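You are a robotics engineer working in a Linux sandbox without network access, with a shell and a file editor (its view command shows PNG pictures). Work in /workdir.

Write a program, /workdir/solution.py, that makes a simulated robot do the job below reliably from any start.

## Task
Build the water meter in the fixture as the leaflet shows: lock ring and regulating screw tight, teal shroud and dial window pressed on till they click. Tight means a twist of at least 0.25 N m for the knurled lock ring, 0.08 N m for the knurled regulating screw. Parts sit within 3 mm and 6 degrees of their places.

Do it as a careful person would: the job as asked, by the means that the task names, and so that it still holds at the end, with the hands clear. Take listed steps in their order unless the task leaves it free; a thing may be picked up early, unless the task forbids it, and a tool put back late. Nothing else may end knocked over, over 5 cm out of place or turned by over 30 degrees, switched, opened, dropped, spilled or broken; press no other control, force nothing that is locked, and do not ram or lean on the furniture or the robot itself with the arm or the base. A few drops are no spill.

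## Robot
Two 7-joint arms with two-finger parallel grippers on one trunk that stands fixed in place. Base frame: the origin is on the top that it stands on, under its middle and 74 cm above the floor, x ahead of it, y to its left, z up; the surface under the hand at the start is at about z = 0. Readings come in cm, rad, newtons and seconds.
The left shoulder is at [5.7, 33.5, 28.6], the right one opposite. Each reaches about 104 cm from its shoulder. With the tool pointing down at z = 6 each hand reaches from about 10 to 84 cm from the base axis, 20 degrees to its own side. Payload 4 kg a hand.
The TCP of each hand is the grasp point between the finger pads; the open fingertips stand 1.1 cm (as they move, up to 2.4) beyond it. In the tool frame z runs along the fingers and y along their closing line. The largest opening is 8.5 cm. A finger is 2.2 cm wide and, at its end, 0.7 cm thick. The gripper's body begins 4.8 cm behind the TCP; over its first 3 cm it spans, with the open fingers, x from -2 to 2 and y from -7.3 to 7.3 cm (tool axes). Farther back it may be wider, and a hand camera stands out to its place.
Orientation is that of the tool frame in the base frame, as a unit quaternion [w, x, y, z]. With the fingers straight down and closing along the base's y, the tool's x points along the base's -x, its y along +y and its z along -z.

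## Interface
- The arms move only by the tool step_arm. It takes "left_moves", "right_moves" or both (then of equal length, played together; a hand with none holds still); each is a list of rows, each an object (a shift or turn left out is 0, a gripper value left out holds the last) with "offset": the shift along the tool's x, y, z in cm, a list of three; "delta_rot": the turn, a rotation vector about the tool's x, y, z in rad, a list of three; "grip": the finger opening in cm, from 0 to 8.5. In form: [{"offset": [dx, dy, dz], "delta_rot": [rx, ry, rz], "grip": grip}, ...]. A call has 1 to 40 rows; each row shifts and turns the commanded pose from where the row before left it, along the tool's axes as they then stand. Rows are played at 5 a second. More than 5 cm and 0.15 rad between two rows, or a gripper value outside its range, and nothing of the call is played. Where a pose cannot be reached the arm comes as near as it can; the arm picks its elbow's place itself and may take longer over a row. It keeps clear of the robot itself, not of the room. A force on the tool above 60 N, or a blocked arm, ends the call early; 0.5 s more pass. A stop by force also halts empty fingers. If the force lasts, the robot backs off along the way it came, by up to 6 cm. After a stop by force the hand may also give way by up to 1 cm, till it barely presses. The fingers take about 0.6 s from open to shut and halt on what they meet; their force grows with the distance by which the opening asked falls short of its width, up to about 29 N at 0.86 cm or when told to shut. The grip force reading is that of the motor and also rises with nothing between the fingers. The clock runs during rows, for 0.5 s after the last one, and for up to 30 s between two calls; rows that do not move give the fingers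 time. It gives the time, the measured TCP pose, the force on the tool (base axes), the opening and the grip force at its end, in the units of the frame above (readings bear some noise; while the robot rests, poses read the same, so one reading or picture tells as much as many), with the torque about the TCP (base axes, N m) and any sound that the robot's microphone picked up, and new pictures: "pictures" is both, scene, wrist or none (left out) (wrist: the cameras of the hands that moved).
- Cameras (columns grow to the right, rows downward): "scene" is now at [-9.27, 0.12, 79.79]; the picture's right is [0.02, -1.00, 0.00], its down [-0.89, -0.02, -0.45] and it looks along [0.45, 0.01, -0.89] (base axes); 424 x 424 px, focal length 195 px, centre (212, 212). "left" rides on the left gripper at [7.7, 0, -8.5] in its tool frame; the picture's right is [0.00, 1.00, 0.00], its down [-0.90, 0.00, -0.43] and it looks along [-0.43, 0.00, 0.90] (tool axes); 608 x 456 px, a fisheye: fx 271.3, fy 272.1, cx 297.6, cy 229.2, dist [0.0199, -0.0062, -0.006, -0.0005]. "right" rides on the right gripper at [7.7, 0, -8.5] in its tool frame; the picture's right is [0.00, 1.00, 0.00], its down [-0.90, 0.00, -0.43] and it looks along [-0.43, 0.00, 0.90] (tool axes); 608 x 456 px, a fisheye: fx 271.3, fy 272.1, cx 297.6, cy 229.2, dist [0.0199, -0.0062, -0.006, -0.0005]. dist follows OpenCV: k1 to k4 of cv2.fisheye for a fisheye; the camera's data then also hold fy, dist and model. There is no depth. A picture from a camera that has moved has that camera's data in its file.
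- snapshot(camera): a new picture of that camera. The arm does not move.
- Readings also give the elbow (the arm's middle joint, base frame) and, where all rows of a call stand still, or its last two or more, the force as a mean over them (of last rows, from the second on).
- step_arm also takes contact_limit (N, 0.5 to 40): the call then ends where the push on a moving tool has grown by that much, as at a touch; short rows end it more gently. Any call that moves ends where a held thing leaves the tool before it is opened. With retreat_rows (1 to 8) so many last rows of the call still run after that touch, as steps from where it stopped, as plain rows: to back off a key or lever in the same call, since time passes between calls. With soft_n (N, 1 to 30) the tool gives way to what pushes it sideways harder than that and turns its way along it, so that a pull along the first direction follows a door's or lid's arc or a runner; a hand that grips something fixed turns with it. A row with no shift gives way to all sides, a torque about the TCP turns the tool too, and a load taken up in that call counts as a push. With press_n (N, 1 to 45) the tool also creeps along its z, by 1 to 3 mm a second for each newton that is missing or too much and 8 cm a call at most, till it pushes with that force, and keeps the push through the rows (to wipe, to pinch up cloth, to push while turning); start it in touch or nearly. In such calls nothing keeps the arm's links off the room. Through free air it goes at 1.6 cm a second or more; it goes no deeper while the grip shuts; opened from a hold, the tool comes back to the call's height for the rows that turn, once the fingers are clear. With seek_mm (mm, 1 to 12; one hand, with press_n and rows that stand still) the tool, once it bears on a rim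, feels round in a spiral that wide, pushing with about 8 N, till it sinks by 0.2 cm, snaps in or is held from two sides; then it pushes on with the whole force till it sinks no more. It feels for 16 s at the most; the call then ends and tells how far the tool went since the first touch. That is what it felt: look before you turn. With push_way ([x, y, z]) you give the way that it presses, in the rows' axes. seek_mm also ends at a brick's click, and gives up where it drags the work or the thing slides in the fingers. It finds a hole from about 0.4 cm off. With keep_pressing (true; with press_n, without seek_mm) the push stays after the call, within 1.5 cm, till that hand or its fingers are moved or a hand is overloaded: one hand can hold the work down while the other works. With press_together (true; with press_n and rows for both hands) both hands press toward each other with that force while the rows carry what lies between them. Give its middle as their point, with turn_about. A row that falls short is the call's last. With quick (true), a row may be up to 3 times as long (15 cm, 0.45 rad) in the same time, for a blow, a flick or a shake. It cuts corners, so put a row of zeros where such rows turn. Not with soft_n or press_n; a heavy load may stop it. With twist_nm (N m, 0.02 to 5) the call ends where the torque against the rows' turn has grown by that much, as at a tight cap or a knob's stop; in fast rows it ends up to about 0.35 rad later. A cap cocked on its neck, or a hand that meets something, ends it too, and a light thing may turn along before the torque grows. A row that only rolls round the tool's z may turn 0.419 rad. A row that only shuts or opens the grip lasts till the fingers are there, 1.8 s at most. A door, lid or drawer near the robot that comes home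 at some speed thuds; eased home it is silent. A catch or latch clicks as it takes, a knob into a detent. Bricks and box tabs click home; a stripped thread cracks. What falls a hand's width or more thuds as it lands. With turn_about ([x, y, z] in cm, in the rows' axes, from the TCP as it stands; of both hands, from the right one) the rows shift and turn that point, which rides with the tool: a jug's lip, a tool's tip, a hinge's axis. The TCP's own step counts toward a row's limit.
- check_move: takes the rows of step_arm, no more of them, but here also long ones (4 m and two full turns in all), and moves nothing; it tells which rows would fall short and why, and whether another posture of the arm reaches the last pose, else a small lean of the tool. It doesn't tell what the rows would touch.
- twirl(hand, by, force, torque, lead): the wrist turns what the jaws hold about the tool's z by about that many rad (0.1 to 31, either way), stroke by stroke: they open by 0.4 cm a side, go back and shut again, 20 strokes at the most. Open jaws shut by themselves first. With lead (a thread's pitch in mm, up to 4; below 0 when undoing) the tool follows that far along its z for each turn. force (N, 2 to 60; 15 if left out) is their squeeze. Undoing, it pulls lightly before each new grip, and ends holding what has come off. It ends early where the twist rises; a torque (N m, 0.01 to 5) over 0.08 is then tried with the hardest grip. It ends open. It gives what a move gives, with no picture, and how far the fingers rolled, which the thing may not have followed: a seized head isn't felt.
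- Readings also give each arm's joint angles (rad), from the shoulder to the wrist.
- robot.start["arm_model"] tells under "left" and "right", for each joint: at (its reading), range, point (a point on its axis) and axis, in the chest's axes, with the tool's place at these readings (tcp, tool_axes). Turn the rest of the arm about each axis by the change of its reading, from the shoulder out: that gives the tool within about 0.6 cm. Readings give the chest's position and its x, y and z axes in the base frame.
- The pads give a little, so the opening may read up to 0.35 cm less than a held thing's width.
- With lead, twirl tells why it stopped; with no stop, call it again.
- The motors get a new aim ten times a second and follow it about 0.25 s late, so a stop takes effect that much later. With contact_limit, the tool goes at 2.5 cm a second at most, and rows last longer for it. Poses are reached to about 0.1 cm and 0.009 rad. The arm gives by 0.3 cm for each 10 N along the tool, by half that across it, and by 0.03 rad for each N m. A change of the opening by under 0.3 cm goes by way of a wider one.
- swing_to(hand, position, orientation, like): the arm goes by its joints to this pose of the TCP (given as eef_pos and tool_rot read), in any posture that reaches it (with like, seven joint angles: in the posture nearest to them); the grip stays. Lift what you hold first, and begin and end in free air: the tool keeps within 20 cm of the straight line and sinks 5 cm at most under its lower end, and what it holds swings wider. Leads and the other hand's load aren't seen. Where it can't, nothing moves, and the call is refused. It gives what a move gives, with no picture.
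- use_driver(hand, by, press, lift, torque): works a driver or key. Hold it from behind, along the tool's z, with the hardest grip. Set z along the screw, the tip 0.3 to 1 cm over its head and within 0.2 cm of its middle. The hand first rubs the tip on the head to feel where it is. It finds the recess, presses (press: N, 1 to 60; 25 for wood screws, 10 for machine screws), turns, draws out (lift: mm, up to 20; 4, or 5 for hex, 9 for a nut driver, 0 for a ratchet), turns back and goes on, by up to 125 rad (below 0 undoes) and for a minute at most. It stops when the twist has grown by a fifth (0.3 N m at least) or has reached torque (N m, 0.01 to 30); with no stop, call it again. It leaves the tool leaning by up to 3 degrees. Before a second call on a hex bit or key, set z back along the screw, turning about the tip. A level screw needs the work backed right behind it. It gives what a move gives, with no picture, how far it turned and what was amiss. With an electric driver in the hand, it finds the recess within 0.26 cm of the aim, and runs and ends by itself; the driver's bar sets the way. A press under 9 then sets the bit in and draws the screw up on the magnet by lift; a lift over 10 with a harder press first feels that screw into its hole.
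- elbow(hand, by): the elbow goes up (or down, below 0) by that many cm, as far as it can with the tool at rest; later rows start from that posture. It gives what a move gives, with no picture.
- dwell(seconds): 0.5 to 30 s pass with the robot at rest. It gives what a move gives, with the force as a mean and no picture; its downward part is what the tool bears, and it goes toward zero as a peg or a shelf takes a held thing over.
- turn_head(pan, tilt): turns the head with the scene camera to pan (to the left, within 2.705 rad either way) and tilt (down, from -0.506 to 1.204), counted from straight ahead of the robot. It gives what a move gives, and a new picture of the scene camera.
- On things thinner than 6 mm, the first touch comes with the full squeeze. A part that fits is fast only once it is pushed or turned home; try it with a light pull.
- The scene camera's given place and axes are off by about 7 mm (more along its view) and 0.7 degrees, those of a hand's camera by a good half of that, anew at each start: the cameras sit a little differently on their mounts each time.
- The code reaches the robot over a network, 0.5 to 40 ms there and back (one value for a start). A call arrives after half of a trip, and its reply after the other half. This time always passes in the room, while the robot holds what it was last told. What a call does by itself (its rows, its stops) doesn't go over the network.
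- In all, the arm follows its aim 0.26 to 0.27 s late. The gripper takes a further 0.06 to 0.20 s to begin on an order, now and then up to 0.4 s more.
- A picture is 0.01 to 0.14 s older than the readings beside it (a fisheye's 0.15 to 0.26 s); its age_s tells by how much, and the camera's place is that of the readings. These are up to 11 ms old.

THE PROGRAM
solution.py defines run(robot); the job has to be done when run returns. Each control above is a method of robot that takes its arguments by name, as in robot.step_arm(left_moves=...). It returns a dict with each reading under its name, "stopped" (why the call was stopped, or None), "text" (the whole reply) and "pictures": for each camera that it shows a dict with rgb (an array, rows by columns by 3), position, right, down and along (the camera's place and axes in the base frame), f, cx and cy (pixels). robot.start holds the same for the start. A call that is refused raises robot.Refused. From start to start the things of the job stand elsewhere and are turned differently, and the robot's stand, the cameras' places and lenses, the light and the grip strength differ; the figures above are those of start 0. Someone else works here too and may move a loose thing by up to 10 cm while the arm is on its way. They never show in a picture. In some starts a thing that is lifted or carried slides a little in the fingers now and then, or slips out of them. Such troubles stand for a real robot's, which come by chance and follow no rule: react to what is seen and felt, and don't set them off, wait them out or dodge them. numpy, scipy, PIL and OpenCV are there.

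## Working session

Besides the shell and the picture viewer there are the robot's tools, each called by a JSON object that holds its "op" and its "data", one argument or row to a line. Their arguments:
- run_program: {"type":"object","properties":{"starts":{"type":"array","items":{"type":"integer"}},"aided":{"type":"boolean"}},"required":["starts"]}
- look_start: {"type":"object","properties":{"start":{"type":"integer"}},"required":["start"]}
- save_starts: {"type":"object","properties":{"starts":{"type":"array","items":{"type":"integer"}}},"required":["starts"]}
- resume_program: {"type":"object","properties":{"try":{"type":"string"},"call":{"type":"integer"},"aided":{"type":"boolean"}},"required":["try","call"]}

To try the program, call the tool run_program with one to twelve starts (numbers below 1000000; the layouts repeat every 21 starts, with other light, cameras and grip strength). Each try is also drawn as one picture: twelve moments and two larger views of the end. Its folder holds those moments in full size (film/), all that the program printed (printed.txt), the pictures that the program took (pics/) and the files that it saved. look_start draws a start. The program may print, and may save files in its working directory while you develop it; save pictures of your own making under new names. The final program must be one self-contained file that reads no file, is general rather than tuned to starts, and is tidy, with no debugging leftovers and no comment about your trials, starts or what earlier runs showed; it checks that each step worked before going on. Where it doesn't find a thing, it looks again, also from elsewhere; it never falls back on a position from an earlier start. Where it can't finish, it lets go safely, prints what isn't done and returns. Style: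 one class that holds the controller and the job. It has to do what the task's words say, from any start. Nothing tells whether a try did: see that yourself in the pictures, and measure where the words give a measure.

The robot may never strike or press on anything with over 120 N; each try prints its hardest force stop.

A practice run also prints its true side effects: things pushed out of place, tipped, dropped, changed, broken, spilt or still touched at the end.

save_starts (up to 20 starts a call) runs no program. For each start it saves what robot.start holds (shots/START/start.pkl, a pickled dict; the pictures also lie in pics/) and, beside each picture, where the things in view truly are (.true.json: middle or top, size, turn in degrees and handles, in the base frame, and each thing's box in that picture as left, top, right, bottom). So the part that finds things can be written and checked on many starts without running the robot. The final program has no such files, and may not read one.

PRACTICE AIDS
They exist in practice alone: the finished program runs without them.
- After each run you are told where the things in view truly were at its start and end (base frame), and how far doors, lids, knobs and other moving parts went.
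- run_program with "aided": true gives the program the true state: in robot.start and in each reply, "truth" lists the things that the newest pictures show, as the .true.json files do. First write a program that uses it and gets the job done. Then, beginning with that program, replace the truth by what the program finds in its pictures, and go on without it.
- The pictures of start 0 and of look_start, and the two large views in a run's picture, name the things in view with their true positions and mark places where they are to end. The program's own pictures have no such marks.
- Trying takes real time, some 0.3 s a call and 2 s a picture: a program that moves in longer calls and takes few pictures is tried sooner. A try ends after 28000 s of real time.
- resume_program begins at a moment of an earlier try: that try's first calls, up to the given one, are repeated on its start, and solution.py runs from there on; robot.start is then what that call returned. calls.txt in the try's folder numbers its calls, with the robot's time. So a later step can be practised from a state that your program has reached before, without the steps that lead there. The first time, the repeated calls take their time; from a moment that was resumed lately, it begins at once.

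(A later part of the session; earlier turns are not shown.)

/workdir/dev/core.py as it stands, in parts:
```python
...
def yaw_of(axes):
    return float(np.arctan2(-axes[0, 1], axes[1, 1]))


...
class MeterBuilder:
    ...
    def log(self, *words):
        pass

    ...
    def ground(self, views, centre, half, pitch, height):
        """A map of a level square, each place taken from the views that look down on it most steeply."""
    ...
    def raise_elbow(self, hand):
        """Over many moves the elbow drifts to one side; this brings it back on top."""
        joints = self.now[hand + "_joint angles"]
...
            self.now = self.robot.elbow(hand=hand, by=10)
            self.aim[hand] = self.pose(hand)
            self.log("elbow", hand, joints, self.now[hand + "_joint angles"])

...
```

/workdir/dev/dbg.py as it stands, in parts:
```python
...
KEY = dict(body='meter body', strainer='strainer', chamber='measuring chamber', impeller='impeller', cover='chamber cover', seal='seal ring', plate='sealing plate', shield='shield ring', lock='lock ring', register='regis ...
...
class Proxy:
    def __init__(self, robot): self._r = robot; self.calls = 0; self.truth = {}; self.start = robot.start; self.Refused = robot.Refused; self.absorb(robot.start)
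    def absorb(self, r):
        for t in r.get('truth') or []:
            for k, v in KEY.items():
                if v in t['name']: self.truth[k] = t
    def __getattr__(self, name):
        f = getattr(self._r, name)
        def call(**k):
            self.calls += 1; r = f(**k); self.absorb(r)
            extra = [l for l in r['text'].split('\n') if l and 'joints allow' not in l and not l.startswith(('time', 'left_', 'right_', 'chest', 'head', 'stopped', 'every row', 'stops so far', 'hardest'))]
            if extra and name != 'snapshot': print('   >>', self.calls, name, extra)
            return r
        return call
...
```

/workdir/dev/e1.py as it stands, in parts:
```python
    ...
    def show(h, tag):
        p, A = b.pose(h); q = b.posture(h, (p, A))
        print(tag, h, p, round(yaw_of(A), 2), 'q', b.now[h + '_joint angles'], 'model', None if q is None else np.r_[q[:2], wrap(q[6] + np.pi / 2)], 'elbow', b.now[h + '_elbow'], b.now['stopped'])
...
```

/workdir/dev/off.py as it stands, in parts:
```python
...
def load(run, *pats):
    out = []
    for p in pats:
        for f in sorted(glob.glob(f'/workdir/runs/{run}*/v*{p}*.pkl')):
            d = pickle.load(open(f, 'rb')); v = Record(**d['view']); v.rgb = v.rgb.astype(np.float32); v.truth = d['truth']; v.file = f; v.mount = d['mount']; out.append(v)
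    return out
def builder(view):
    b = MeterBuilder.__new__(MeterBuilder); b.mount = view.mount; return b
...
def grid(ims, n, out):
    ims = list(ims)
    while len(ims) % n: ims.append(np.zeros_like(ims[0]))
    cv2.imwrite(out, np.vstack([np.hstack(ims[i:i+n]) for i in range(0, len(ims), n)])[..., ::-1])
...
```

```bash
cd /workdir; for r in $(ls -d runs/024*); do echo "=== $r"; grep -v "None$" $r/printed.txt | cut -c1-200; done
```

```text
=== runs/024_start26
[17 #7] bench 0.557 [22.25 -5.75  0.  ] -1.606 [0.25520989298820496, 0.5932487845420837] [46.48 -1.72  0.  ] -1.501
LEAFLET err [1.23 0.15] 0.9999999999999887
   >> 9 elbow ['left hand out of reach, approached as far as the arm can: row 1']
[26 #9] elbow left [-0.274, 0.452, 0.422, 1.131, -0.183, 1.595, 0.354] [-0.274, 0.452, 0.422, 1.131, -0.182, 1.595, 0.354]
[44 #25] calibrated right [0.31 0.12 0.16] [-0.62  0.09  0.22] [22.5  -5.   -0.06 -1.57  0.51] 0.178
[44 #25] fixture right [22.38 -4.62  0.  ] [22.5  -5.   -0.06] 0.998
[73 #42] calibrated left [-0.06 -0.16  0.25] [-0.12  0.44  0.21] [22.51 -5.   -0.08 -1.57  0.1 ] 0.185
[73 #42] fixture left [22.63 -4.87  0.  ] [22.51 -5.   -0.08] 0.985
body [10.3 10.4  0. ] [(0.48, 'right', -84, 0), (1.72, 'right', -69, 0), (1.82, 'right', -99, 0)]
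   >> 66 elbow ['right hand out of reach, approached as far as the arm can: row 1']
[114 #66] elbow right [0.988, 0.726, -0.74, 1.831, 0.641, 0.843, -0.37] [1.199, 0.63, -0.396, 1.84, 0.34, 0.742, -0.101]
   joints [15.84, -9.89, 62.79] [1.199, 0.63, -0.396, 1.84, 0.34, 0.742, -0.101] [1.48 0.6  0.   1.83 0.   0.71 0.2 ]
strainer [33.6  7.3  0. ] [(0.29, 'right', -95, 0), (0.33, 'left', 115, 0), (0.33, 'left', 100, 0)]
   joints [26.84, -15.04, 60.73] [0.74, 0.712, -0.358, 1.656, 0.316, 0.831, 0.243] [0.98 0.68 0.   1.65 0.   0.81 0.51]
chamber [18.6 10.   0. ] [(0.31, 'left', 93, 0), (0.34, 'left', 78, 0), (0.37, 'left', 108, 0)]
   >> 76 elbow ['left hand out of reach, approached as far as the arm can: row 1']
[132 #76] elbow left [0.642, 0.389, -0.536, 2.381, 0.452, 0.464, -0.037] [0.803, 0.354, -0.33, 2.386, 0.278, 0.433, 0.152]
   joints [16.57, 23.05, 68.21] [0.803, 0.354, -0.33, 2.386, 0.278, 0.433, 0.152] [1.08 0.33 0.   2.39 0.   0.42 0.43]
impeller [23.  30.5  0. ] [(1.54, 'right', -82, 0), (1.55, 'right', -67, 0), (1.59, 'right', -97, 0)]
   joints [21.37, 0.36, 49.27] [1.155, 1.061, -0.424, 0.869, 0.384, 1.272, 0.215] [1.31 1.04 0.   0.84 0.   1.26 0.4 ]
cover [27.7 17.8  0. ] [(0.32, 'left', 110, 0), (0.33, 'left', 125, 0), (0.37, 'left', 95, 0)]
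   joints [19.88, 27.09, 67.85] [0.44, 0.367, -0.187, 2.396, 0.171, 0.386, 0.449] [0.63 0.36 0.   2.39 0.   0.39 0.59]
seal [37.8  28.8   0.45] [(0.02, 'left', 137, 0), (0.03, 'left', 152, 0), (0.07, 'left', 122, 0)]
   joints [24.69, 32.28, 66.62] [0.059, 0.45, -0.08, 2.236, 0.077, 0.459, 0.546] [0.15 0.44 0.   2.24 0.   0.46 0.6 ]
plate [ 7.4 -8.2  0. ] [(0.46, 'left', 102, 0), (0.52, 'left', 117, 0), (0.57, 'left', 132, 0)]
   joints [9.9, 10.56, 63.86] [1.421, 0.576, -0.164, 1.93, 0.148, 0.651, -0.318] [ 1.54  0.57  0.    1.92  0.    0.65 -0.18]
shield [ 13.2 -24.6   0. ] [(4.52, 'left', -164, 8), (4.54, 'left', -149, 8), (4.79, 'right', -134, 26)]
   joints [9.76, 1.76, 56.33] [1.464, 0.846, 0.183, 1.335, -0.332, 0.981, -1.435] [ 1.37  0.86  0.    1.3   0.    0.97 -1.65]
lock [ 26.7 -40.3   0. ] [(3.13, 'right', 170, 8), (3.17, 'right', 155, 8), (3.19, 'right', -175, 8)]
   >> 103 elbow ['left hand out of reach, approached as far as the arm can: row 1']
[186 #103] elbow left [-0.129, 0.483, 0.682, 1.133, -0.295, 1.621, 0.438] [-0.236, 0.456, 0.476, 1.129, -0.199, 1.6, 0.363]
   joints [20.97, -36.66, 67.86] [-0.208, 0.368, 0.138, 2.407, -0.054, 0.51, 0.211] [-0.29  0.36  0.    2.41  0.    0.51  0.12]
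register [ 22.6 -19.4   0. ] [(1.08, 'left', 80, 0), (1.12, 'left', 65, 0), (1.13, 'left', 95, 0)]
   joints [19.71, 6.59, 58.14] [1.112, 0.799, -0.274, 1.421, 0.244, 0.953, 0.297] [1.27 0.79 0.   1.4  0.   0.95 0.48]
shroud [ 32.5 -25.2   0. ] [(0.31, 'right', -136, 0), (0.34, 'right', -121, 0), (0.36, 'right', -151, 0)]
   >> 114 elbow ['left hand out of reach, approached as far as the arm can: row 1']
[210 #114] elbow left [-0.257, 0.459, 0.456, 1.129, -0.199, 1.599, 0.367] [-0.255, 0.459, 0.456, 1.131, -0.199, 1.599, 0.367]
   joints [21.12, -31.02, 67.69] [0.175, 0.372, -0.127, 2.36, 0.113, 0.412, 0.37] [0.31 0.37 0.   2.36 0.   0.41 0.46]
window [ 32.9 -14.5   0. ] [(0.01, 'right', -118, 0), (0.05, 'right', -103, 0), (0.06, 'right', -133, 0)]
   >> 119 elbow ['left hand out of reach, approached as far as the arm can: row 1']
[217 #119] elbow left [-0.255, 0.459, 0.456, 1.131, -0.199, 1.599, 0.367] [-0.255, 0.459, 0.456, 1.131, -0.199, 1.599, 0.367]
   joints [23.06, -25.36, 66.09] [0.454, 0.466, -0.19, 2.21, 0.187, 0.478, 0.29] [0.62 0.46 0.   2.21 0.   0.47 0.46]
screw [ 37.  -34.    0.9] [(0.01, 'right', -150, 0), (0.04, 'right', -165, 0), (0.06, 'right', -135, 0)]
   >> 124 elbow ['left hand out of reach, approached as far as the arm can: row 1']
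[221 #124] elbow left [-0.255, 0.459, 0.456, 1.131, -0.199, 1.599, 0.367] [-0.255, 0.459, 0.456, 1.131, -0.199, 1.599, 0.367]
   joints [21.71, -35.07, 67.39] [-0.094, 0.386, -0.08, 2.25, 0.065, 0.504, 0.487] [-0.02  0.38  0.    2.25  0.    0.5   0.54]
=== runs/024_start34
   >> 5 elbow ['right hand out of reach, approached as far as the arm can: row 1']
[15 #5] elbow right [-0.14, 0.513, -0.745, 1.134, 0.339, 1.614, -0.049] [0.185, 0.424, -0.133, 1.15, 0.052, 1.571, 0.169]
[18 #8] bench 0.426 [50.25 -7.25  0.  ] -0.0 [0.4723069667816162, 0.25996002554893494] [53. 12.  0.] -0.035
LEAFLET err [-0.5   0.05] -2.0000000000000027
[39 #24] calibrated right [ 0.13 -0.23  0.24] [ 0.07 -0.18  0.14] [50.02 -7.53 -0.02 -0.    0.01] 0.219
[39 #24] fixture right [49.88 -7.62  0.  ] [50.02 -7.53 -0.02] 0.988
[65 #41] calibrated left [0.23 0.29 1.13] [-0.11  0.07 -0.04] [50.   -7.53 -0.03  0.    0.12] 0.202
[65 #41] fixture left [50.14 -7.65  0.  ] [50.   -7.53 -0.03] 0.995
body [ 27.1 -21.    0. ] [(0.29, 'right', -38, 0), (0.34, 'right', 142, 0), (1.35, 'left', 142, 0)]
   >> 65 elbow ['right hand out of reach, approached as far as the arm can: row 1']
[104 #65] elbow right [-0.119, 0.433, -0.808, 2.433, 0.682, 0.501, 1.216] [0.195, 0.337, -0.391, 2.445, 0.325, 0.405, 1.609]
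   joints [19.54, -30.89, 68.55] [0.195, 0.337, -0.391, 2.445, 0.325, 0.405, 1.609] [0.52 0.31 0.   2.44 0.   0.39 1.96]
strainer [35.7 -8.8  0. ] [(0.0, 'right', -111, 0), (0.05, 'right', -126, 0), (0.06, 'right', -96, 0)]
   joints [22.26, -20.96, 65.23] [0.677, 0.504, -0.003, 2.03, 0.005, 0.607, 0.52] [0.68 0.51 0.   2.01 0.   0.62 0.52]
chamber [25.   0.9  0. ] [(0.04, 'right', -92, 0), (0.08, 'right', -77, 0), (0.09, 'right', -107, 0)]
   joints [17.85, -16.11, 64.89] [0.99, 0.513, -0.093, 2.011, 0.082, 0.62, 0.396] [1.06 0.52 0.   1.99 0.   0.63 0.48]
impeller [23.4 -8.7  0. ] [(0.01, 'right', -99, 0), (0.05, 'right', -84, 0), (0.06, 'right', -114, 0)]
   joints [15.94, -21.86, 67.95] [0.885, 0.363, -0.079, 2.281, 0.063, 0.497, 0.4] [0.95 0.37 0.   2.27 0.   0.51 0.47]
cover [41.6  3.6  0. ] [(0.15, 'right', -106, 0), (0.19, 'right', -91, 0), (0.2, 'right', -121, 0)]
   joints [26.05, -13.79, 60.1] [0.787, 0.724, -0.021, 1.59, 0.024, 0.831, 0.478] [0.8  0.73 0.   1.57 0.   0.84 0.49]
seal [17.3   4.4   0.45] [(0.2, 'right', -84, 0), (0.21, 'right', -69, 0), (0.25, 'right', -99, 0)]
   joints [14.21, -12.82, 64.45] [1.197, 0.546, -0.106, 2.016, 0.099, 0.585, 0.307] [1.27 0.55 0.   2.   0.   0.59 0.4 ]
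plate [ 58.1 -17.4   0. ] [(0.01, 'right', -131, 0), (0.04, 'right', -146, 0), (0.06, 'right', -116, 0)]
   joints [34.2, -24.05, 58.74] [0.325, 0.784, 0.065, 1.457, -0.056, 0.902, 0.609] [0.3  0.79 0.   1.44 0.   0.91 0.56]
shield [75.8 -9.1  0. ] [(2.84, 'right', -164, -8), (2.87, 'right', -149, -8), (3.0, 'right', -134, -8)]
   joints [41.88, -18.97, 45.34] [0.386, 1.154, 0.201, 0.648, -0.19, 1.211, 0.017] [ 0.34  1.18  0.    0.59  0.    1.23 -0.06]
lock [ 76.4 -21.2   0. ] [(2.82, 'right', -165, -8), (2.87, 'right', -150, -8), (2.91, 'right', -180, -8)]
   joints [42.1, -24.67, 48.52] [0.229, 1.072, 0.206, 0.833, -0.216, 1.112, 0.206] [0.16 1.09 0.   0.79 0.   1.13 0.1 ]
register [66.4 -1.9  0. ] [(0.01, 'right', -126, 0), (0.05, 'right', -111, 0), (0.06, 'right', -141, 0)]
   joints [39.29, -15.54, 47.47] [0.499, 1.105, 0.082, 0.712, -0.075, 1.33, 0.499] [0.48 1.12 0.   0.68 0.   1.34 0.46]
shroud [ 66.3 -10.6   0. ] [(0.02, 'right', -125, 0), (0.03, 'right', -140, 0), (0.07, 'right', -110, 0)]
   joints [38.85, -20.48, 51.09] [0.38, 0.998, 0.063, 0.977, -0.056, 1.166, 0.637] [0.36 1.01 0.   0.94 0.   1.19 0.6 ]
window [58.6  4.5  0. ] [(0.18, 'right', -115, 0), (0.23, 'right', -130, 0), (0.28, 'right', -145, 0)]
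   joints [35.12, -11.94, 50.86] [0.639, 1.014, 0.054, 0.963, -0.051, 1.164, 0.543] [0.62 1.03 0.   0.93 0.   1.18 0.51]
screw [79.   7.   0.9] [(3.8, 'left', 165, -15), (3.81, 'left', 150, -15), (4.01, 'left', 135, -15)]
   >> 114 elbow ['right hand out of reach, approached as far as the arm can: row 1']
[157 #114] elbow right [-0.23, 0.443, 0.494, 1.159, -0.208, 1.587, 0.382] [-0.229, 0.442, 0.494, 1.161, -0.208, 1.585, 0.382]
   joints [41.77, 20.08, 46.17] [0.363, 1.138, 0.04, 0.661, -0.014, 1.077, -0.08] [ 0.36  1.14  0.    0.65  0.    1.09 -0.1 ]
=== runs/024_start40
   >> 5 elbow ['right hand out of reach, approached as far as the arm can: row 1']
[15 #5] elbow right [-0.038, 0.473, -0.531, 1.136, 0.232, 1.59, 0.033] [0.106, 0.438, -0.264, 1.143, 0.112, 1.573, 0.127]
[17 #8] bench 0.571 [49.75 -8.25  0.  ] -0.0 [0.5040198564529419, 0.2678024172782898] [58. 12.  0.] -0.0
LEAFLET err [ 0.   -0.95] 0.0
[38 #24] calibrated right [ 0.18 -0.07  0.88] [-0.37  0.26 -0.39] [50.02 -7.52 -0.13  0.01 -0.03] 0.241
[38 #24] fixture right [49.88 -7.38  0.  ] [50.02 -7.52 -0.13] 0.958
[64 #41] calibrated left [-0.1  -0.08  0.57] [-0.4   0.42  0.46] [50.01 -7.51 -0.    0.   -0.03] 0.239
[64 #41] fixture left [50.15 -7.39  0.  ] [50.01 -7.51 -0.  ] 0.977
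body [ 24.7 -18.8   0. ] [(1.35, 'left', -5, 0), (1.38, 'left', 175, 0), (2.59, 'left', 10, 0)]
   joints [26.61, 8.15, 55.32] [0.899, 0.88, -0.616, 1.403, 0.55, 1.028, 1.599] [1.23 0.8  0.   1.4  0.   0.94 2.  ]
strainer [34.8  6.2  0. ] [(0.02, 'left', 102, 0), (0.03, 'left', 117, 0), (0.07, 'left', 87, 0)]
   joints [23.31, 20.89, 65.21] [0.635, 0.527, -0.15, 1.988, 0.127, 0.637, 0.494] [0.76 0.53 0.   1.99 0.   0.63 0.6 ]
chamber [27.3 -4.9  0. ] [(0.21, 'left', 87, 0), (0.24, 'left', 102, 0), (0.26, 'left', 72, 0)]
   joints [21.14, 14.86, 63.34] [0.906, 0.6, -0.213, 1.85, 0.185, 0.712, 0.394] [1.07 0.59 0.   1.84 0.   0.71 0.56]
impeller [16.6 -5.   0. ] [(0.22, 'left', 82, 0), (0.23, 'left', 67, 0), (0.27, 'left', 97, 0)]
   joints [15.82, 14.31, 65.06] [1.115, 0.527, -0.246, 1.969, 0.197, 0.67, 0.223] [1.3  0.51 0.   1.97 0.   0.66 0.41]
cover [43.6  4.3  0. ] [(0.02, 'left', 119, 0), (0.03, 'left', 104, 0), (0.07, 'left', 134, 0)]
   joints [27.58, 18.56, 61.71] [0.606, 0.663, -0.066, 1.726, 0.059, 0.752, 0.367] [0.66 0.66 0.   1.72 0.   0.76 0.4 ]
seal [25.1   5.2   0.45] [(0.01, 'left', 91, 0), (0.04, 'left', 106, 0), (0.07, 'left', 76, 0)]
   joints [19.67, 19.18, 66.01] [0.819, 0.483, -0.194, 2.187, 0.192, 0.485, 0.393] [0.98 0.47 0.   2.17 0.   0.49 0.57]
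plate [ 65.6 -16.6   0. ] [(0.32, 'right', -129, 0), (0.33, 'right', -144, 0), (0.38, 'right', -114, 0)]
   >> 90 elbow ['left hand out of reach, approached as far as the arm can: row 1']
[136 #90] elbow left [0.442, 0.438, 0.325, 1.14, -0.138, 1.587, 0.323] [0.443, 0.438, 0.325, 1.141, -0.138, 1.585, 0.321]
   >> 95 elbow ['right hand out of reach, approached as far as the arm can: row 1']
[144 #95] elbow right [0.047, 1.012, -0.52, 1.08, 0.48, 1.162, 0.344] [0.15, 0.967, -0.267, 1.087, 0.246, 1.115, 0.476]
   joints [40.11, -28.44, 52.63] [0.15, 0.967, -0.267, 1.087, 0.246, 1.115, 0.476] [0.27 0.95 0.   1.09 0.   1.1  0.62]
shield [ 73.5 -14.9   0. ] [(0.17, 'right', -130, 0), (0.18, 'right', -145, 0), (0.22, 'right', -115, 0)]
   >> 96 elbow ['left hand out of reach, approached as far as the arm can: row 1']
[145 #96] elbow left [0.443, 0.438, 0.325, 1.141, -0.138, 1.587, 0.321] [0.443, 0.438, 0.325, 1.141, -0.138, 1.585, 0.321]
   joints [44.46, -25.92, 44.56] [0.197, 1.187, -0.25, 0.592, 0.237, 1.375, 0.538] [0.27 1.2  0.   0.53 0.   1.41 0.61]
lock [ 87.3 -11.9   0. ] [(4.49, 'right', -169, -26), (4.65, 'right', -154, -26), (5.08, 'right', 176, -26)]
   >> 101 elbow ['left hand out of reach, approached as far as the arm can: row 1']
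[148 #101] elbow left [0.443, 0.438, 0.325, 1.141, -0.138, 1.585, 0.321] [0.443, 0.438, 0.325, 1.141, -0.138, 1.585, 0.321]
   joints [44.17, -24.09, 44.31] [0.236, 1.192, -0.103, 0.654, 0.164, 0.843, -0.141] [ 0.27  1.22  0.    0.59  0.    0.88 -0.08]
register [54.8  2.6  0. ] [(0.11, 'right', -117, 0), (0.15, 'right', -102, 0), (0.16, 'right', -132, 0)]
   >> 106 elbow ['left hand out of reach, approached as far as the arm can: row 1']
[152 #106] elbow left [0.443, 0.438, 0.325, 1.141, -0.138, 1.587, 0.321] [0.443, 0.438, 0.325, 1.141, -0.138, 1.587, 0.321]
   joints [35.65, -18.18, 54.56] [0.485, 0.916, -0.311, 1.18, 0.281, 1.084, 0.288] [0.63 0.91 0.   1.15 0.   1.09 0.47]
shroud [71.1 -5.   0. ] [(0.41, 'right', -127, 0), (0.46, 'right', -142, 0), (0.46, 'right', -112, 0)]
   >> 111 elbow ['left hand out of reach, approached as far as the arm can: row 1']
[158 #111] elbow left [0.443, 0.438, 0.325, 1.141, -0.138, 1.587, 0.321] [0.443, 0.438, 0.325, 1.141, -0.138, 1.587, 0.321]
   joints [43.34, -19.83, 42.34] [0.354, 1.243, -0.257, 0.457, 0.243, 1.459, 0.457] [0.41 1.26 0.   0.4  0.   1.49 0.51]
window [64.6  5.6  0. ] [(0.31, 'left', 130, 0), (0.34, 'left', 115, 0), (0.37, 'left', 145, 0)]
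   joints [37.54, 15.92, 50.44] [0.506, 1.018, 0.185, 0.96, -0.169, 1.178, 0.529] [0.45 1.02 0.   0.95 0.   1.17 0.43]
screw [79.   7.   0.9] [(3.5, 'left', 165, -15), (3.51, 'left', 150, -15), (3.71, 'left', 135, -15)]
   joints [40.91, 17.45, 45.93] [0.438, 1.143, 0.302, 0.668, -0.283, 1.091, 0.014] [ 0.36  1.14  0.    0.65  0.    1.09 -0.1 ]
```

```bash
cd /workdir; python3 - <<'EOF'
s = open('dev/core.py').read()
s = s.replace("if abs(joints[2] + 0.25 * joints[6]) > 0.4:", "if abs(joints[2] + 0.2 * joints[6]) > 0.65:")
open('dev/core.py','w').write(s)
s = open('dev/dbg.py').read()
s = s.replace("class Proxy:", '''import builtins
def print(*a, **k):
    with open('log.txt', 'a') as f: builtins.print(*a, file=f, **k)
class Proxy:''')
open('dev/dbg.py','w').write(s)
EOF
cat > dev/show.sh <<'EOF'
# usage: show.sh run-prefix [width] [grep pattern]
for R in /workdir/runs/$1*; do echo "=== $(basename $R)"; grep -v "None$" $R/log.txt | grep -E "${3:-.}" | cut -c1-${2:-200}; done
EOF
cat dev/core.py dev/dbg.py dev/d1.py > solution.py
```

```text
(no output)
```

{"op": "run_program", "data": {
  "starts": [23,24,28,30,31,33,39,37],
  "aided": true
}}

```text
start 23: the program ran to its end; ended at 202 s after 117 calls; force stops 0; side effects: none; picture: runs/025_start23/film.png
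truly, at the start (base frame, cm): brass meter body middle [19.3, 25.0, 1.8], turned -103.0 degrees; blue strainer ring middle [28.3, 14.6, 0.9], turned -87.0 degrees; black measuring chamber middle [29.7, 22.1, 0.9], turned -94.0 degrees; white impeller middle [28.8, 30.9, 1.4], turned -69.0 degrees; orange chamber cover middle [35.1, 10.7, 0.7], turned -76.0 degrees; red seal ring middle [38.8, 28.9, 0.8], turned -90.0 degrees; brass sealing plate middle [12.6, -11.6, 0.7], turned -115.0 degrees; steel shield ring middle [19.6, -21.7, 0.5], turned -82.0 degrees; dial register middle [34.1, -6.6, 1.6], turned -126.0 degrees; knurled lock ring middle [8.1, -20.9, 1.1], turned -97.0 degrees; teal shroud middle [25.2, -29.2, 1.4], turned -94.0 degrees; white dial window middle [28.4, -16.1, 0.7], turned -63.0 degrees; knurled regulating screw middle [37.0, -29.0, 1.8], turned -90.0 degrees; leaflet middle [52.0, 2.9, 13.3], turned -90.0 degrees
truly, at the end (base frame, cm): brass meter body middle [19.3, 25.0, 1.8], turned -103.0 degrees; black measuring chamber middle [29.7, 22.1, 0.9], turned -94.0 degrees; brass sealing plate middle [12.6, -11.6, 0.7], turned -115.0 degrees; steel shield ring middle [19.6, -21.7, 0.5], turned -82.0 degrees; dial register middle [34.1, -6.6, 1.6], turned -126.0 degrees; knurled lock ring middle [8.1, -20.9, 1.1], turned -97.0 degrees; teal shroud middle [25.2, -29.2, 1.4], turned -94.0 degrees; white dial window middle [28.4, -16.1, 0.7], turned -63.0 degrees; knurled regulating screw middle [37.0, -29.0, 1.8], turned -90.0 degrees; leaflet middle [52.0, 2.9, 13.3], turned -90.0 degrees

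start 24: the program ran to its end; ended at 189 s after 120 calls; force stops 0; side effects: none; picture: runs/025_start24/film.png
truly, at the start (base frame, cm): brass meter body middle [21.9, 27.8, 1.8], turned -58.0 degrees; blue strainer ring middle [45.4, 8.3, 0.9], turned -74.0 degrees; black measuring chamber middle [33.5, 26.8, 0.9], turned -95.0 degrees; white impeller middle [45.6, 27.7, 1.4], turned -111.0 degrees; orange chamber cover middle [43.8, 19.4, 0.7], turned -67.0 degrees; red seal ring middle [41.3, 38.0, 0.6], turned -86.0 degrees; brass sealing plate middle [15.1, -1.9, 0.7], turned -99.0 degrees; steel shield ring middle [16.0, -19.4, 0.5], turned -83.0 degrees; dial register middle [36.6, -5.1, 1.6], turned -93.0 degrees; knurled lock ring middle [25.2, -31.5, 1.1], turned -54.0 degrees; teal shroud middle [31.9, -19.7, 1.4], turned -51.0 degrees; white dial window middle [44.4, -5.8, 0.7], turned -103.0 degrees; knurled regulating screw middle [42.0, -24.0, 1.8], turned -90.0 degrees; leaflet middle [61.1, 1.3, 13.3], turned -93.0 degrees
truly, at the end (base frame, cm): brass meter body middle [21.9, 27.8, 1.8], turned -58.0 degrees; blue strainer ring middle [45.4, 8.3, 0.9], turned -74.0 degrees; black measuring chamber middle [33.5, 26.8, 0.9], turned -95.0 degrees; white impeller middle [45.6, 27.7, 1.4], turned -111.0 degrees; orange chamber cover middle [43.8, 19.4, 0.7], turned -67.0 degrees; brass sealing plate middle [15.1, -1.9, 0.7], turned -99.0 degrees; steel shield ring middle [16.0, -19.4, 0.5], turned -83.0 degrees; dial register middle [36.6, -5.1, 1.6], turned -93.0 degrees; knurled lock ring middle [25.2, -31.5, 1.1], turned -54.0 degrees; teal shroud middle [31.9, -19.7, 1.4], turned -51.0 degrees; white dial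 window middle [44.4, -5.8, 0.7], turned -103.0 degrees; knurled regulating screw middle [42.0, -24.0, 1.8], turned -90.0 degrees; leaflet middle [61.1, 1.3, 13.3], turned -93.0 degrees

start 28: the program ran to its end; ended at 180 s after 118 calls; force stops 0; side effects: none; picture: runs/025_start28/film.png
truly, at the start (base frame, cm): brass meter body middle [19.8, 25.4, 1.8], turned -102.0 degrees; blue strainer ring middle [40.9, 13.3, 0.9], turned -68.0 degrees; black measuring chamber middle [31.9, 26.8, 0.9], turned -54.0 degrees; white impeller middle [30.9, 36.3, 1.4], turned -120.0 degrees; orange chamber cover middle [40.8, 24.5, 0.7], turned -62.0 degrees; red seal ring middle [40.6, 39.1, 0.6], turned -71.0 degrees; brass sealing plate middle [17.3, -6.5, 0.7], turned -76.0 degrees; steel shield ring middle [24.7, -20.9, 0.5], turned -71.0 degrees; dial register middle [41.7, -4.1, 1.6], turned -57.0 degrees; knurled lock ring middle [14.6, -19.4, 1.1], turned -66.0 degrees; teal shroud middle [34.9, -17.3, 1.4], turned -117.0 degrees; white dial window middle [47.6, -15.7, 0.7], turned -111.0 degrees; knurled regulating screw middle [42.0, -24.0, 1.8], turned -90.0 degrees; leaflet middle [59.9, 12.4, 13.3], turned -96.0 degrees
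truly, at the end (base frame, cm): brass meter body middle [19.8, 25.4, 1.8], turned -102.0 degrees; blue strainer ring middle [40.9, 13.3, 0.9], turned -68.0 degrees; black measuring chamber middle [31.9, 26.8, 0.9], turned -54.0 degrees; orange chamber cover middle [40.8, 24.5, 0.7], turned -62.0 degrees; brass sealing plate middle [17.3, -6.5, 0.7], turned -76.0 degrees; steel shield ring middle [24.7, -20.9, 0.5], turned -71.0 degrees; dial register middle [41.7, -4.1, 1.6], turned -57.0 degrees; knurled lock ring middle [14.6, -19.4, 1.1], turned -66.0 degrees; teal shroud middle [34.9, -17.3, 1.4], turned -117.0 degrees; white dial window middle [47.6, -15.7, 0.7], turned -111.0 degrees; knurled regulating screw middle [42.0, -24.0, 1.8], turned -90.0 degrees; leaflet middle [59.9, 12.4, 13.3], turned -96.0 degrees

start 30: the program ran to its end; ended at 203 s after 122 calls; force stops 0; side effects: none; picture: runs/025_start30/film.png
truly, at the start (base frame, cm): brass meter body middle [12.0, 14.0, 1.8], turned -121.0 degrees; blue strainer ring middle [34.5, 15.6, 0.9], turned -78.0 degrees; black measuring chamber middle [29.6, 23.1, 0.9], turned -104.0 degrees; white impeller middle [26.9, 33.2, 1.4], turned -122.0 degrees; orange chamber cover middle [30.1, 8.9, 0.7], turned -76.0 degrees; red seal ring middle [36.1, 30.8, 1.0], turned -76.0 degrees; brass sealing plate middle [11.6, -14.5, 0.7], turned -84.0 degrees; steel shield ring middle [20.5, -22.5, 0.5], turned -87.0 degrees; dial register middle [34.3, -5.3, 1.6], turned -112.0 degrees; knurled lock ring middle [21.8, -37.5, 1.1], turned -112.0 degrees; teal shroud middle [30.8, -25.4, 1.4], turned -101.0 degrees; white dial window middle [35.9, -16.6, 0.7], turned -107.0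 degrees; knurled regulating screw middle [37.0, -29.0, 1.8], turned -90.0 degrees; leaflet middle [53.9, 0.0, 13.3], turned -82.0 degrees
truly, at the end (base frame, cm): brass meter body middle [12.0, 14.0, 1.8], turned -121.0 degrees; blue strainer ring middle [34.5, 15.6, 0.9], turned -78.0 degrees; black measuring chamber middle [29.6, 23.1, 0.9], turned -104.0 degrees; orange chamber cover middle [30.1, 8.9, 0.7], turned -76.0 degrees; brass sealing plate middle [11.6, -14.5, 0.7], turned -84.0 degrees; steel shield ring middle [20.5, -22.5, 0.5], turned -87.0 degrees; dial register middle [34.3, -5.3, 1.6], turned -112.0 degrees; knurled lock ring middle [21.8, -37.5, 1.1], turned -112.0 degrees; teal shroud middle [30.4, -35.3, 1.4], turned -99.0 degrees; white dial window middle [35.9, -16.6, 0.7], turned -107.0 degrees; knurled regulating screw middle [37.0, -29.0, 1.8], turned -90.0 degrees; leaflet middle [53.9, 0.0, 13.3], turned -82.0 degrees

start 31: the program ran to its end; ended at 221 s after 123 calls; force stops 0; side effects: none; picture: runs/025_start31/film.png
truly, at the start (base frame, cm): brass meter body middle [19.0, 24.3, 1.8], turned -73.0 degrees; blue strainer ring middle [30.4, 14.9, 0.9], turned -91.0 degrees; black measuring chamber middle [36.5, 13.4, 0.9], turned -91.0 degrees; white impeller middle [30.0, 30.9, 1.4], turned -77.0 degrees; orange chamber cover middle [29.8, 22.6, 0.7], turned -104.0 degrees; red seal ring middle [38.0, 31.4, 0.8], turned -90.0 degrees; brass sealing plate middle [33.4, -5.2, 0.7], turned -120.0 degrees; steel shield ring middle [17.3, -22.2, 0.5], turned -60.0 degrees; dial register middle [26.0, -15.2, 1.6], turned -85.0 degrees; knurled lock ring middle [23.7, -33.8, 1.1], turned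 -90.0 degrees; teal shroud middle [27.7, -23.5, 1.4], turned -77.0 degrees; white dial window middle [34.7, -15.1, 0.7], turned -89.0 degrees; knurled regulating screw middle [37.0, -29.0, 1.8], turned -90.0 degrees; leaflet middle [52.6, -0.2, 13.3], turned -90.0 degrees
truly, at the end (base frame, cm): brass meter body middle [19.0, 24.3, 1.8], turned -73.0 degrees; blue strainer ring middle [30.4, 14.9, 0.9], turned -91.0 degrees; black measuring chamber middle [36.5, 13.4, 0.9], turned -91.0 degrees; orange chamber cover middle [29.8, 22.6, 0.7], turned -104.0 degrees; brass sealing plate middle [33.4, -5.2, 0.7], turned -120.0 degrees; steel shield ring middle [17.3, -22.2, 0.5], turned -60.0 degrees; dial register middle [26.0, -15.2, 1.6], turned -85.0 degrees; knurled lock ring middle [23.7, -33.8, 1.1], turned -90.0 degrees; teal shroud middle [27.7, -23.5, 1.4], turned -77.0 degrees; white dial window middle [34.7, -15.1, 0.7], turned -89.0 degrees; knurled regulating screw middle [37.0, -29.0, 1.8], turned -90.0 degrees; leaflet middle [52.6, -0.2, 13.3], turned -90.0 degrees

start 33: the program ran to its end; ended at 174 s after 117 calls; force stops 0; side effects: none; picture: runs/025_start33/film.png
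truly, at the start (base frame, cm): brass meter body middle [23.4, 28.6, 1.8], turned -79.0 degrees; blue strainer ring middle [43.0, 18.4, 0.9], turned -68.0 degrees; black measuring chamber middle [34.2, 28.9, 0.9], turned -116.0 degrees; white impeller middle [35.9, 36.5, 1.4], turned -103.0 degrees; orange chamber cover middle [41.2, 25.9, 0.7], turned -103.0 degrees; red seal ring middle [42.8, 38.2, 0.6], turned -110.0 degrees; brass sealing plate middle [19.3, -11.0, 0.7], turned -92.0 degrees; steel shield ring middle [26.5, -14.6, 0.5], turned -78.0 degrees; dial register middle [37.2, -4.8, 1.6], turned -100.0 degrees; knurled lock ring middle [14.8, -26.5, 1.1], turned -102.0 degrees; teal shroud middle [34.9, -16.4, 1.4], turned -90.0 degrees; white dial window middle [48.9, -12.8, 0.7], turned -72.0 degrees; knurled regulating screw middle [42.0, -24.0, 1.8], turned -90.0 degrees; leaflet middle [61.2, 14.5, 13.3], turned -86.0 degrees
truly, at the end (base frame, cm): brass meter body middle [23.4, 28.6, 1.8], turned -79.0 degrees; blue strainer ring middle [43.0, 18.4, 0.9], turned -68.0 degrees; black measuring chamber middle [34.2, 28.9, 0.9], turned -116.0 degrees; white impeller middle [35.9, 36.5, 1.4], turned -103.0 degrees; orange chamber cover middle [41.2, 25.9, 0.7], turned -103.0 degrees; red seal ring middle [42.8, 38.2, 0.6], turned -110.0 degrees; brass sealing plate middle [19.3, -11.0, 0.7], turned -92.0 degrees; steel shield ring middle [26.5, -14.6, 0.5], turned -78.0 degrees; dial register middle [37.2, -4.8, 1.6], turned -100.0 degrees; knurled lock ring middle [14.8, -26.5, 1.1], turned -102.0 degrees; teal shroud middle [34.9, -16.4, 1.4], turned -90.0 degrees; white dial window middle [48.9, -12.8, 0.7], turned -72.0 degrees; knurled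 regulating screw middle [42.0, -24.0, 1.8], turned -90.0 degrees; leaflet middle [61.2, 14.5, 13.3], turned -86.0 degrees

start 39: the program ran to its end; ended at 178 s after 117 calls; force stops 0; side effects: none; picture: runs/025_start39/film.png
truly, at the start (base frame, cm): brass meter body middle [14.5, 18.0, 1.8], turned -61.0 degrees; blue strainer ring middle [38.4, -2.6, 0.9], turned -112.0 degrees; black measuring chamber middle [33.9, 17.9, 0.9], turned -107.0 degrees; white impeller middle [29.1, 24.1, 1.4], turned -125.0 degrees; orange chamber cover middle [42.4, 15.4, 0.7], turned -95.0 degrees; red seal ring middle [42.1, 25.6, 1.0], turned -83.0 degrees; brass sealing plate middle [11.3, -13.7, 0.7], turned -74.0 degrees; steel shield ring middle [26.0, -20.4, 0.5], turned -66.0 degrees; dial register middle [36.7, -16.1, 1.6], turned -110.0 degrees; knurled lock ring middle [16.8, -37.7, 1.1], turned -109.0 degrees; teal shroud middle [36.6, -24.7, 1.4], turned -91.0 degrees; white dial window middle [47.6, -21.9, 0.7], turned -103.0 degrees; knurled regulating screw middle [42.0, -34.0, 1.8], turned -90.0 degrees; leaflet middle [57.4, 4.6, 13.3], turned -91.0 degrees
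truly, at the end (base frame, cm): brass meter body middle [14.5, 18.0, 1.8], turned -61.0 degrees; blue strainer ring middle [38.4, -2.6, 0.9], turned -112.0 degrees; black measuring chamber middle [33.9, 17.9, 0.9], turned -107.0 degrees; orange chamber cover middle [42.4, 15.4, 0.7], turned -95.0 degrees; brass sealing plate middle [11.3, -13.7, 0.7], turned -74.0 degrees; steel shield ring middle [26.0, -20.4, 0.5], turned -66.0 degrees; dial register middle [36.7, -16.1, 1.6], turned -110.0 degrees; knurled lock ring middle [16.8, -37.7, 1.1], turned -109.0 degrees; teal shroud middle [36.6, -24.7, 1.4], turned -91.0 degrees; white dial window middle [47.6, -21.9, 0.7], turned -103.0 degrees; knurled regulating screw middle [42.0, -34.0, 1.8], turned -90.0 degrees; leaflet middle [57.4, 4.6, 13.3], turned -91.0 degrees

start 37: the program ran to its end; ended at 170 s after 119 calls; force stops 0; side effects: none; picture: runs/025_start37/film.png
truly, at the start (base frame, cm): brass meter body middle [24.2, -16.7, 1.8], turned 16.0 degrees; blue strainer ring middle [31.5, 2.3, 0.9], turned -26.0 degrees; black measuring chamber middle [27.5, -7.4, 0.9], turned 19.0 degrees; white impeller middle [20.6, -0.6, 1.4], turned 17.0 degrees; orange chamber cover middle [42.9, 5.6, 0.7], turned -9.0 degrees; red seal ring middle [24.7, 10.2, 0.6], turned -14.0 degrees; brass sealing plate middle [66.7, -18.7, 0.7], turned -13.0 degrees; steel shield ring middle [75.2, -17.1, 0.5], turned -17.0 degrees; dial register middle [53.0, 8.0, 1.6], turned 40.0 degrees; knurled lock ring middle [83.2, -17.8, 1.1], turned -4.0 degrees; teal shroud middle [66.2, -2.7, 1.4], turned 9.0 degrees; white dial window middle [67.0, 8.6, 0.7], turned 27.0 degrees; knurled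 regulating screw middle [79.0, 7.0, 1.8], turned 0.0 degrees; leaflet middle [58.2, 24.2, 13.3], turned 1.0 degrees
truly, at the end (base frame, cm): brass meter body middle [24.2, -16.7, 1.8], turned 16.0 degrees; blue strainer ring middle [31.5, 2.3, 0.9], turned -26.0 degrees; black measuring chamber middle [27.5, -7.4, 0.9], turned 19.0 degrees; white impeller middle [20.6, -0.6, 1.4], turned 17.0 degrees; orange chamber cover middle [42.9, 5.6, 0.7], turned -9.0 degrees; red seal ring middle [24.7, 10.2, 0.6], turned -14.0 degrees; brass sealing plate middle [66.7, -18.7, 0.7], turned -13.0 degrees; steel shield ring middle [75.2, -17.1, 0.5], turned -17.0 degrees; dial register middle [59.2, 10.5, 1.6], turned 44.0 degrees; knurled lock ring middle [83.2, -17.8, 1.1], turned -4.0 degrees; teal shroud middle [66.2, -2.7, 1.4], turned 9.0 degrees; white dial window middle [67.0, 8.6, 0.7], turned 27.0 degrees; knurled regulating screw middle [79.0, 7.0, 1.8], turned 0.0 degrees; leaflet middle [58.2, 24.2, 13.3], turned 1.0 degrees
```

```bash
cd /workdir; sh dev/show.sh 025 170 "bench|LEAF|fixture |leant|TROUBLE|check|stopped|\[\]"
```

```text
=== 025_start23
[15 #7] bench 0.605 [22.75  0.25  0.  ] -1.536 [0.26165202260017395, 0.6889395713806152] [41.98  2.72  0.  ] -1.571
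LEAFLET err [ 0.18 -0.37] -5.088887490341627e-14
[41 #24] fixture right [22.62 -0.12  0.  ] [22.52  0.02 -0.12] 0.99
[70 #41] fixture left [22.64  0.14  0.  ] [22.51 -0.   -0.07] 0.975
TROUBLE the left hand did not get where it should (out of reach) [1.424, 0.653, -0.042, 1.309, 0.028, 1.178, -1.037] right_joint angles: [-0.286, 0.456, 0.382, 1.127, -0.
=== 025_start24
[16 #7] bench 0.498 [28.75  5.25  0.  ] -1.536 [0.31669360399246216, 0.5856642127037048] [52.98  2.22  0.  ] -1.571
LEAFLET err [-0.5   1.49] 2.9999999999999662
[41 #24] fixture right [27.38  5.12  0.  ] [27.49  5.02 -0.1 ] 0.995
[71 #41] fixture left [27.37  4.9   0.  ] [27.49  5.01 -0.03] 0.99
=== 025_start28
[15 #7] bench 0.629 [28.25  5.75  0.  ] -1.606 [0.2645740807056427, 0.6882888078689575] [50.98 14.28  0.  ] -1.676
LEAFLET err [-0.94  0.58] 0.0
[41 #24] fixture right [27.12  5.12  0.  ] [27.51  5.03 -0.09] 1.0
[70 #41] fixture left [27.63  5.15  0.  ] [27.51  5.01 -0.03] 0.988
=== 025_start30
[18 #8] bench 0.539 [23.75  0.75  0.  ] -1.536 [0.20433878898620605, 0.6237046122550964] [45.48 -0.78  0.  ] -1.431
LEAFLET err [-0.4  1.2] 0.0
[44 #25] fixture right [22.12  0.12  0.  ] [22.52  0.01 -0.07] 0.984
[73 #42] fixture left [22.14  0.13  0.  ] [22.52  0.02 -0.03] 0.998
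=== 025_start31
[16 #7] bench 0.643 [22.75  0.75  0.  ] -1.606 [0.30337437987327576, 0.706122100353241] [42.98  0.78  0.  ] -1.571
LEAFLET err [-0.98  0.03] -2.5444437451708134e-14
[41 #24] fixture right [22.88 -0.12  0.  ] [22.51  0.02 -0.08] 0.984
[71 #41] fixture left [22.39  0.39  0.  ] [22.51  0.01 -0.08] 0.983
=== 025_start33
[16 #7] bench 0.531 [28.25  6.25  0.  ] -1.536 [0.30674898624420166, 0.7109832763671875] [51.98 15.22  0.  ] -1.501
LEAFLET err [-1.36  0.5 ] 0.0
[42 #24] fixture right [27.12  4.88  0.  ] [27.5   5.01 -0.1 ] 1.002
[69 #41] fixture left [27.38  5.38  0.  ] [27.5   5.01 -0.06] 0.992
=== 025_start37
[18 #8] bench 0.69 [50.75 -7.25  0.  ] -0.0 [0.4971291124820709, 0.22914917767047882] [59.5 14.5  0. ] -0.0
LEAFLET err [ 1.13 -0.07] -0.9999999999999887
[38 #24] fixture right [49.88 -7.88  0.  ] [50.01 -7.52 -0.08] 0.978
[65 #41] fixture left [49.89 -7.64  0.  ] [49.99 -7.51 -0.  ] 0.987
=== 025_start39
[17 #7] bench 0.564 [28.25 -4.75  0.  ] -1.536 [0.21740971505641937, 0.6535559892654419] [48.48  5.22  0.  ] -1.571
LEAFLET err [-0.47  0.72] 0.9999999999999887
[42 #24] fixture right [27.38 -4.88  0.  ] [27.5  -4.99 -0.09] 0.966
[70 #41] fixture left [27.38 -4.86  0.  ] [27.52 -5.   -0.06] 0.971
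```

```bash
cd /workdir; sh dev/show.sh 025 150 "^(lock|shield|plate|body|screw|seal) .*, -?[1-9][0-9]*\), \(" ; grep -A12 "^lock" runs/025_start23/log.txt | cut -c1-260; grep -h ">>" runs/025*/log.txt | cut -c1-150 | sort | uniq -c | head
```

```text
=== 025_start23
=== 025_start24
=== 025_start28
=== 025_start30
lock [ 21.8 -37.5   0. ] [(3.79, 'right', 173, 15), (3.83, 'right', 158, 15), (4.3, 'left', 98, -8)]
=== 025_start31
=== 025_start33
lock [ 14.8 -26.5   0. ] [(4.5, 'right', -147, 26), (4.55, 'right', -132, 26), (4.85, 'left', -177, 8)]
=== 025_start37
lock [ 83.2 -17.8   0. ] [(3.61, 'right', -169, -15), (3.82, 'right', -154, -15), (3.94, 'right', -169, -21)]
screw [79.   7.   0.9] [(3.5, 'left', 165, -15), (3.51, 'left', 150, -15), (3.72, 'left', 135, -15)]
=== 025_start39
lock [ 16.8 -37.7   0. ] [(4.73, 'right', 161, 26), (4.95, 'right', 146, 26), (5.02, 'right', 176, 26)]
lock [  8.1 -20.9   0. ] [(1.77, 'left', -142, 0), (2.27, 'left', -52, 0), (2.34, 'left', -127, 0)]
   >> 100 step_arm ['left hand out of reach, approached as far as the arm can: row 17 (row 17: the arm would meet the other arm; short by 3.8 cm and 0.07 rad)']
[177 #100] move left [  8.1 -20.9   7.9] miss [ 4.59 -0.34 11.22] [  -0.13   -0.27 -109.25] F [0.1, -0.2, 0.3] None
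TROUBLE the left hand did not get where it should (out of reach) [1.424, 0.653, -0.042, 1.309, 0.028, 1.178, -1.037] right_joint angles: [-0.286, 0.456, 0.382, 1.127, -0.166, 1.593, 0.337]
right_elbow: [23.75, -38.63, 66.25]
left joints allow a turn about the tool's z of: [0.175, -2.443]
chest position: [0.01, 0.01, 28.57]
chest axes: [[1.0, 0.0, 0.0], [0.0, 1.0, 0.0], [0.0, 0.0, 1.0]]
head pan, tilt: [0.0, 1.101]
register [34.1 -6.6  0. ] [(0.27, 'left', 99, 0), (0.31, 'left', 84, 0), (0.31, 'right', -111, 0)]
[180 #101] move left [34.1  -6.6   8.88] miss [-0.06  0.08  0.03] [ 0.54  0.33 -0.42] F [-0.4, 0.4, 0.3] None
   joints [25.39, 14.93, 61.01] [0.773, 0.689, -0.284, 1.665, 0.246, 0.826, 0.253] [0.96 0.67 0.   1.66 0.   0.81 0.45]
shroud [ 25.2 -29.2   0. ] [(1.19, 'left', 71, 0), (1.19, 'left', 86, 0), (1.25, 'left', 56, 0)]
      1    >> 100 step_arm ['left hand out of reach, approached as far as the arm can: row 17 (row 17: the arm would meet the other arm; short by 3.8 cm and 0
      2    >> 5 elbow ['right hand out of reach, approached as far as the arm can: row 1']
      3    >> 65 elbow ['right hand out of reach, approached as far as the arm can: row 1']
      1    >> 66 elbow ['right hand out of reach, approached as far as the arm can: row 1']
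      2    >> 67 elbow ['right hand out of reach, approached as far as the arm can: row 1']
      1    >> 68 elbow ['right hand out of reach, approached as far as the arm can: row 1']
      1    >> 70 elbow ['left hand out of reach, approached as far as the arm can: row 1']
      1    >> 77 elbow ['right hand out of reach, approached as far as the arm can: row 1']
      1    >> 95 elbow ['left hand out of reach, approached as far as the arm can: row 1']
```

```bash
cd /workdir; cat > dev/v1.py <<'EOF'
import sys; sys.path.insert(0,'/workdir/dev')
from off import *
def views_of(run, *pats):
    vs = load(run, *pats)
    return vs
ims = []
for run in ('025_start23', '025_start37'):
    vs = load(run, 'survey'); b = builder(vs[-1]); d = pickle.load(open(vs[-1].file, 'rb')); F = d['fixture']
    g = b.ground(vs, F[0], 48, 0.125, 1.5)
    im = np.clip(g.rgb, 0, 255).astype(np.uint8)
    im = im[::-1, ::-1] if abs(yaw_of(F[1])) > 1 else np.transpose(im, (1, 0, 2))[::-1]
    ims.append(cv2.resize(im[170:560], None, fx=1.6, fy=1.6, interpolation=cv2.INTER_CUBIC))
grid(ims, 1, '/tmp/a.png')
EOF
python3 dev/v1.py
```

```text
(no output)
```

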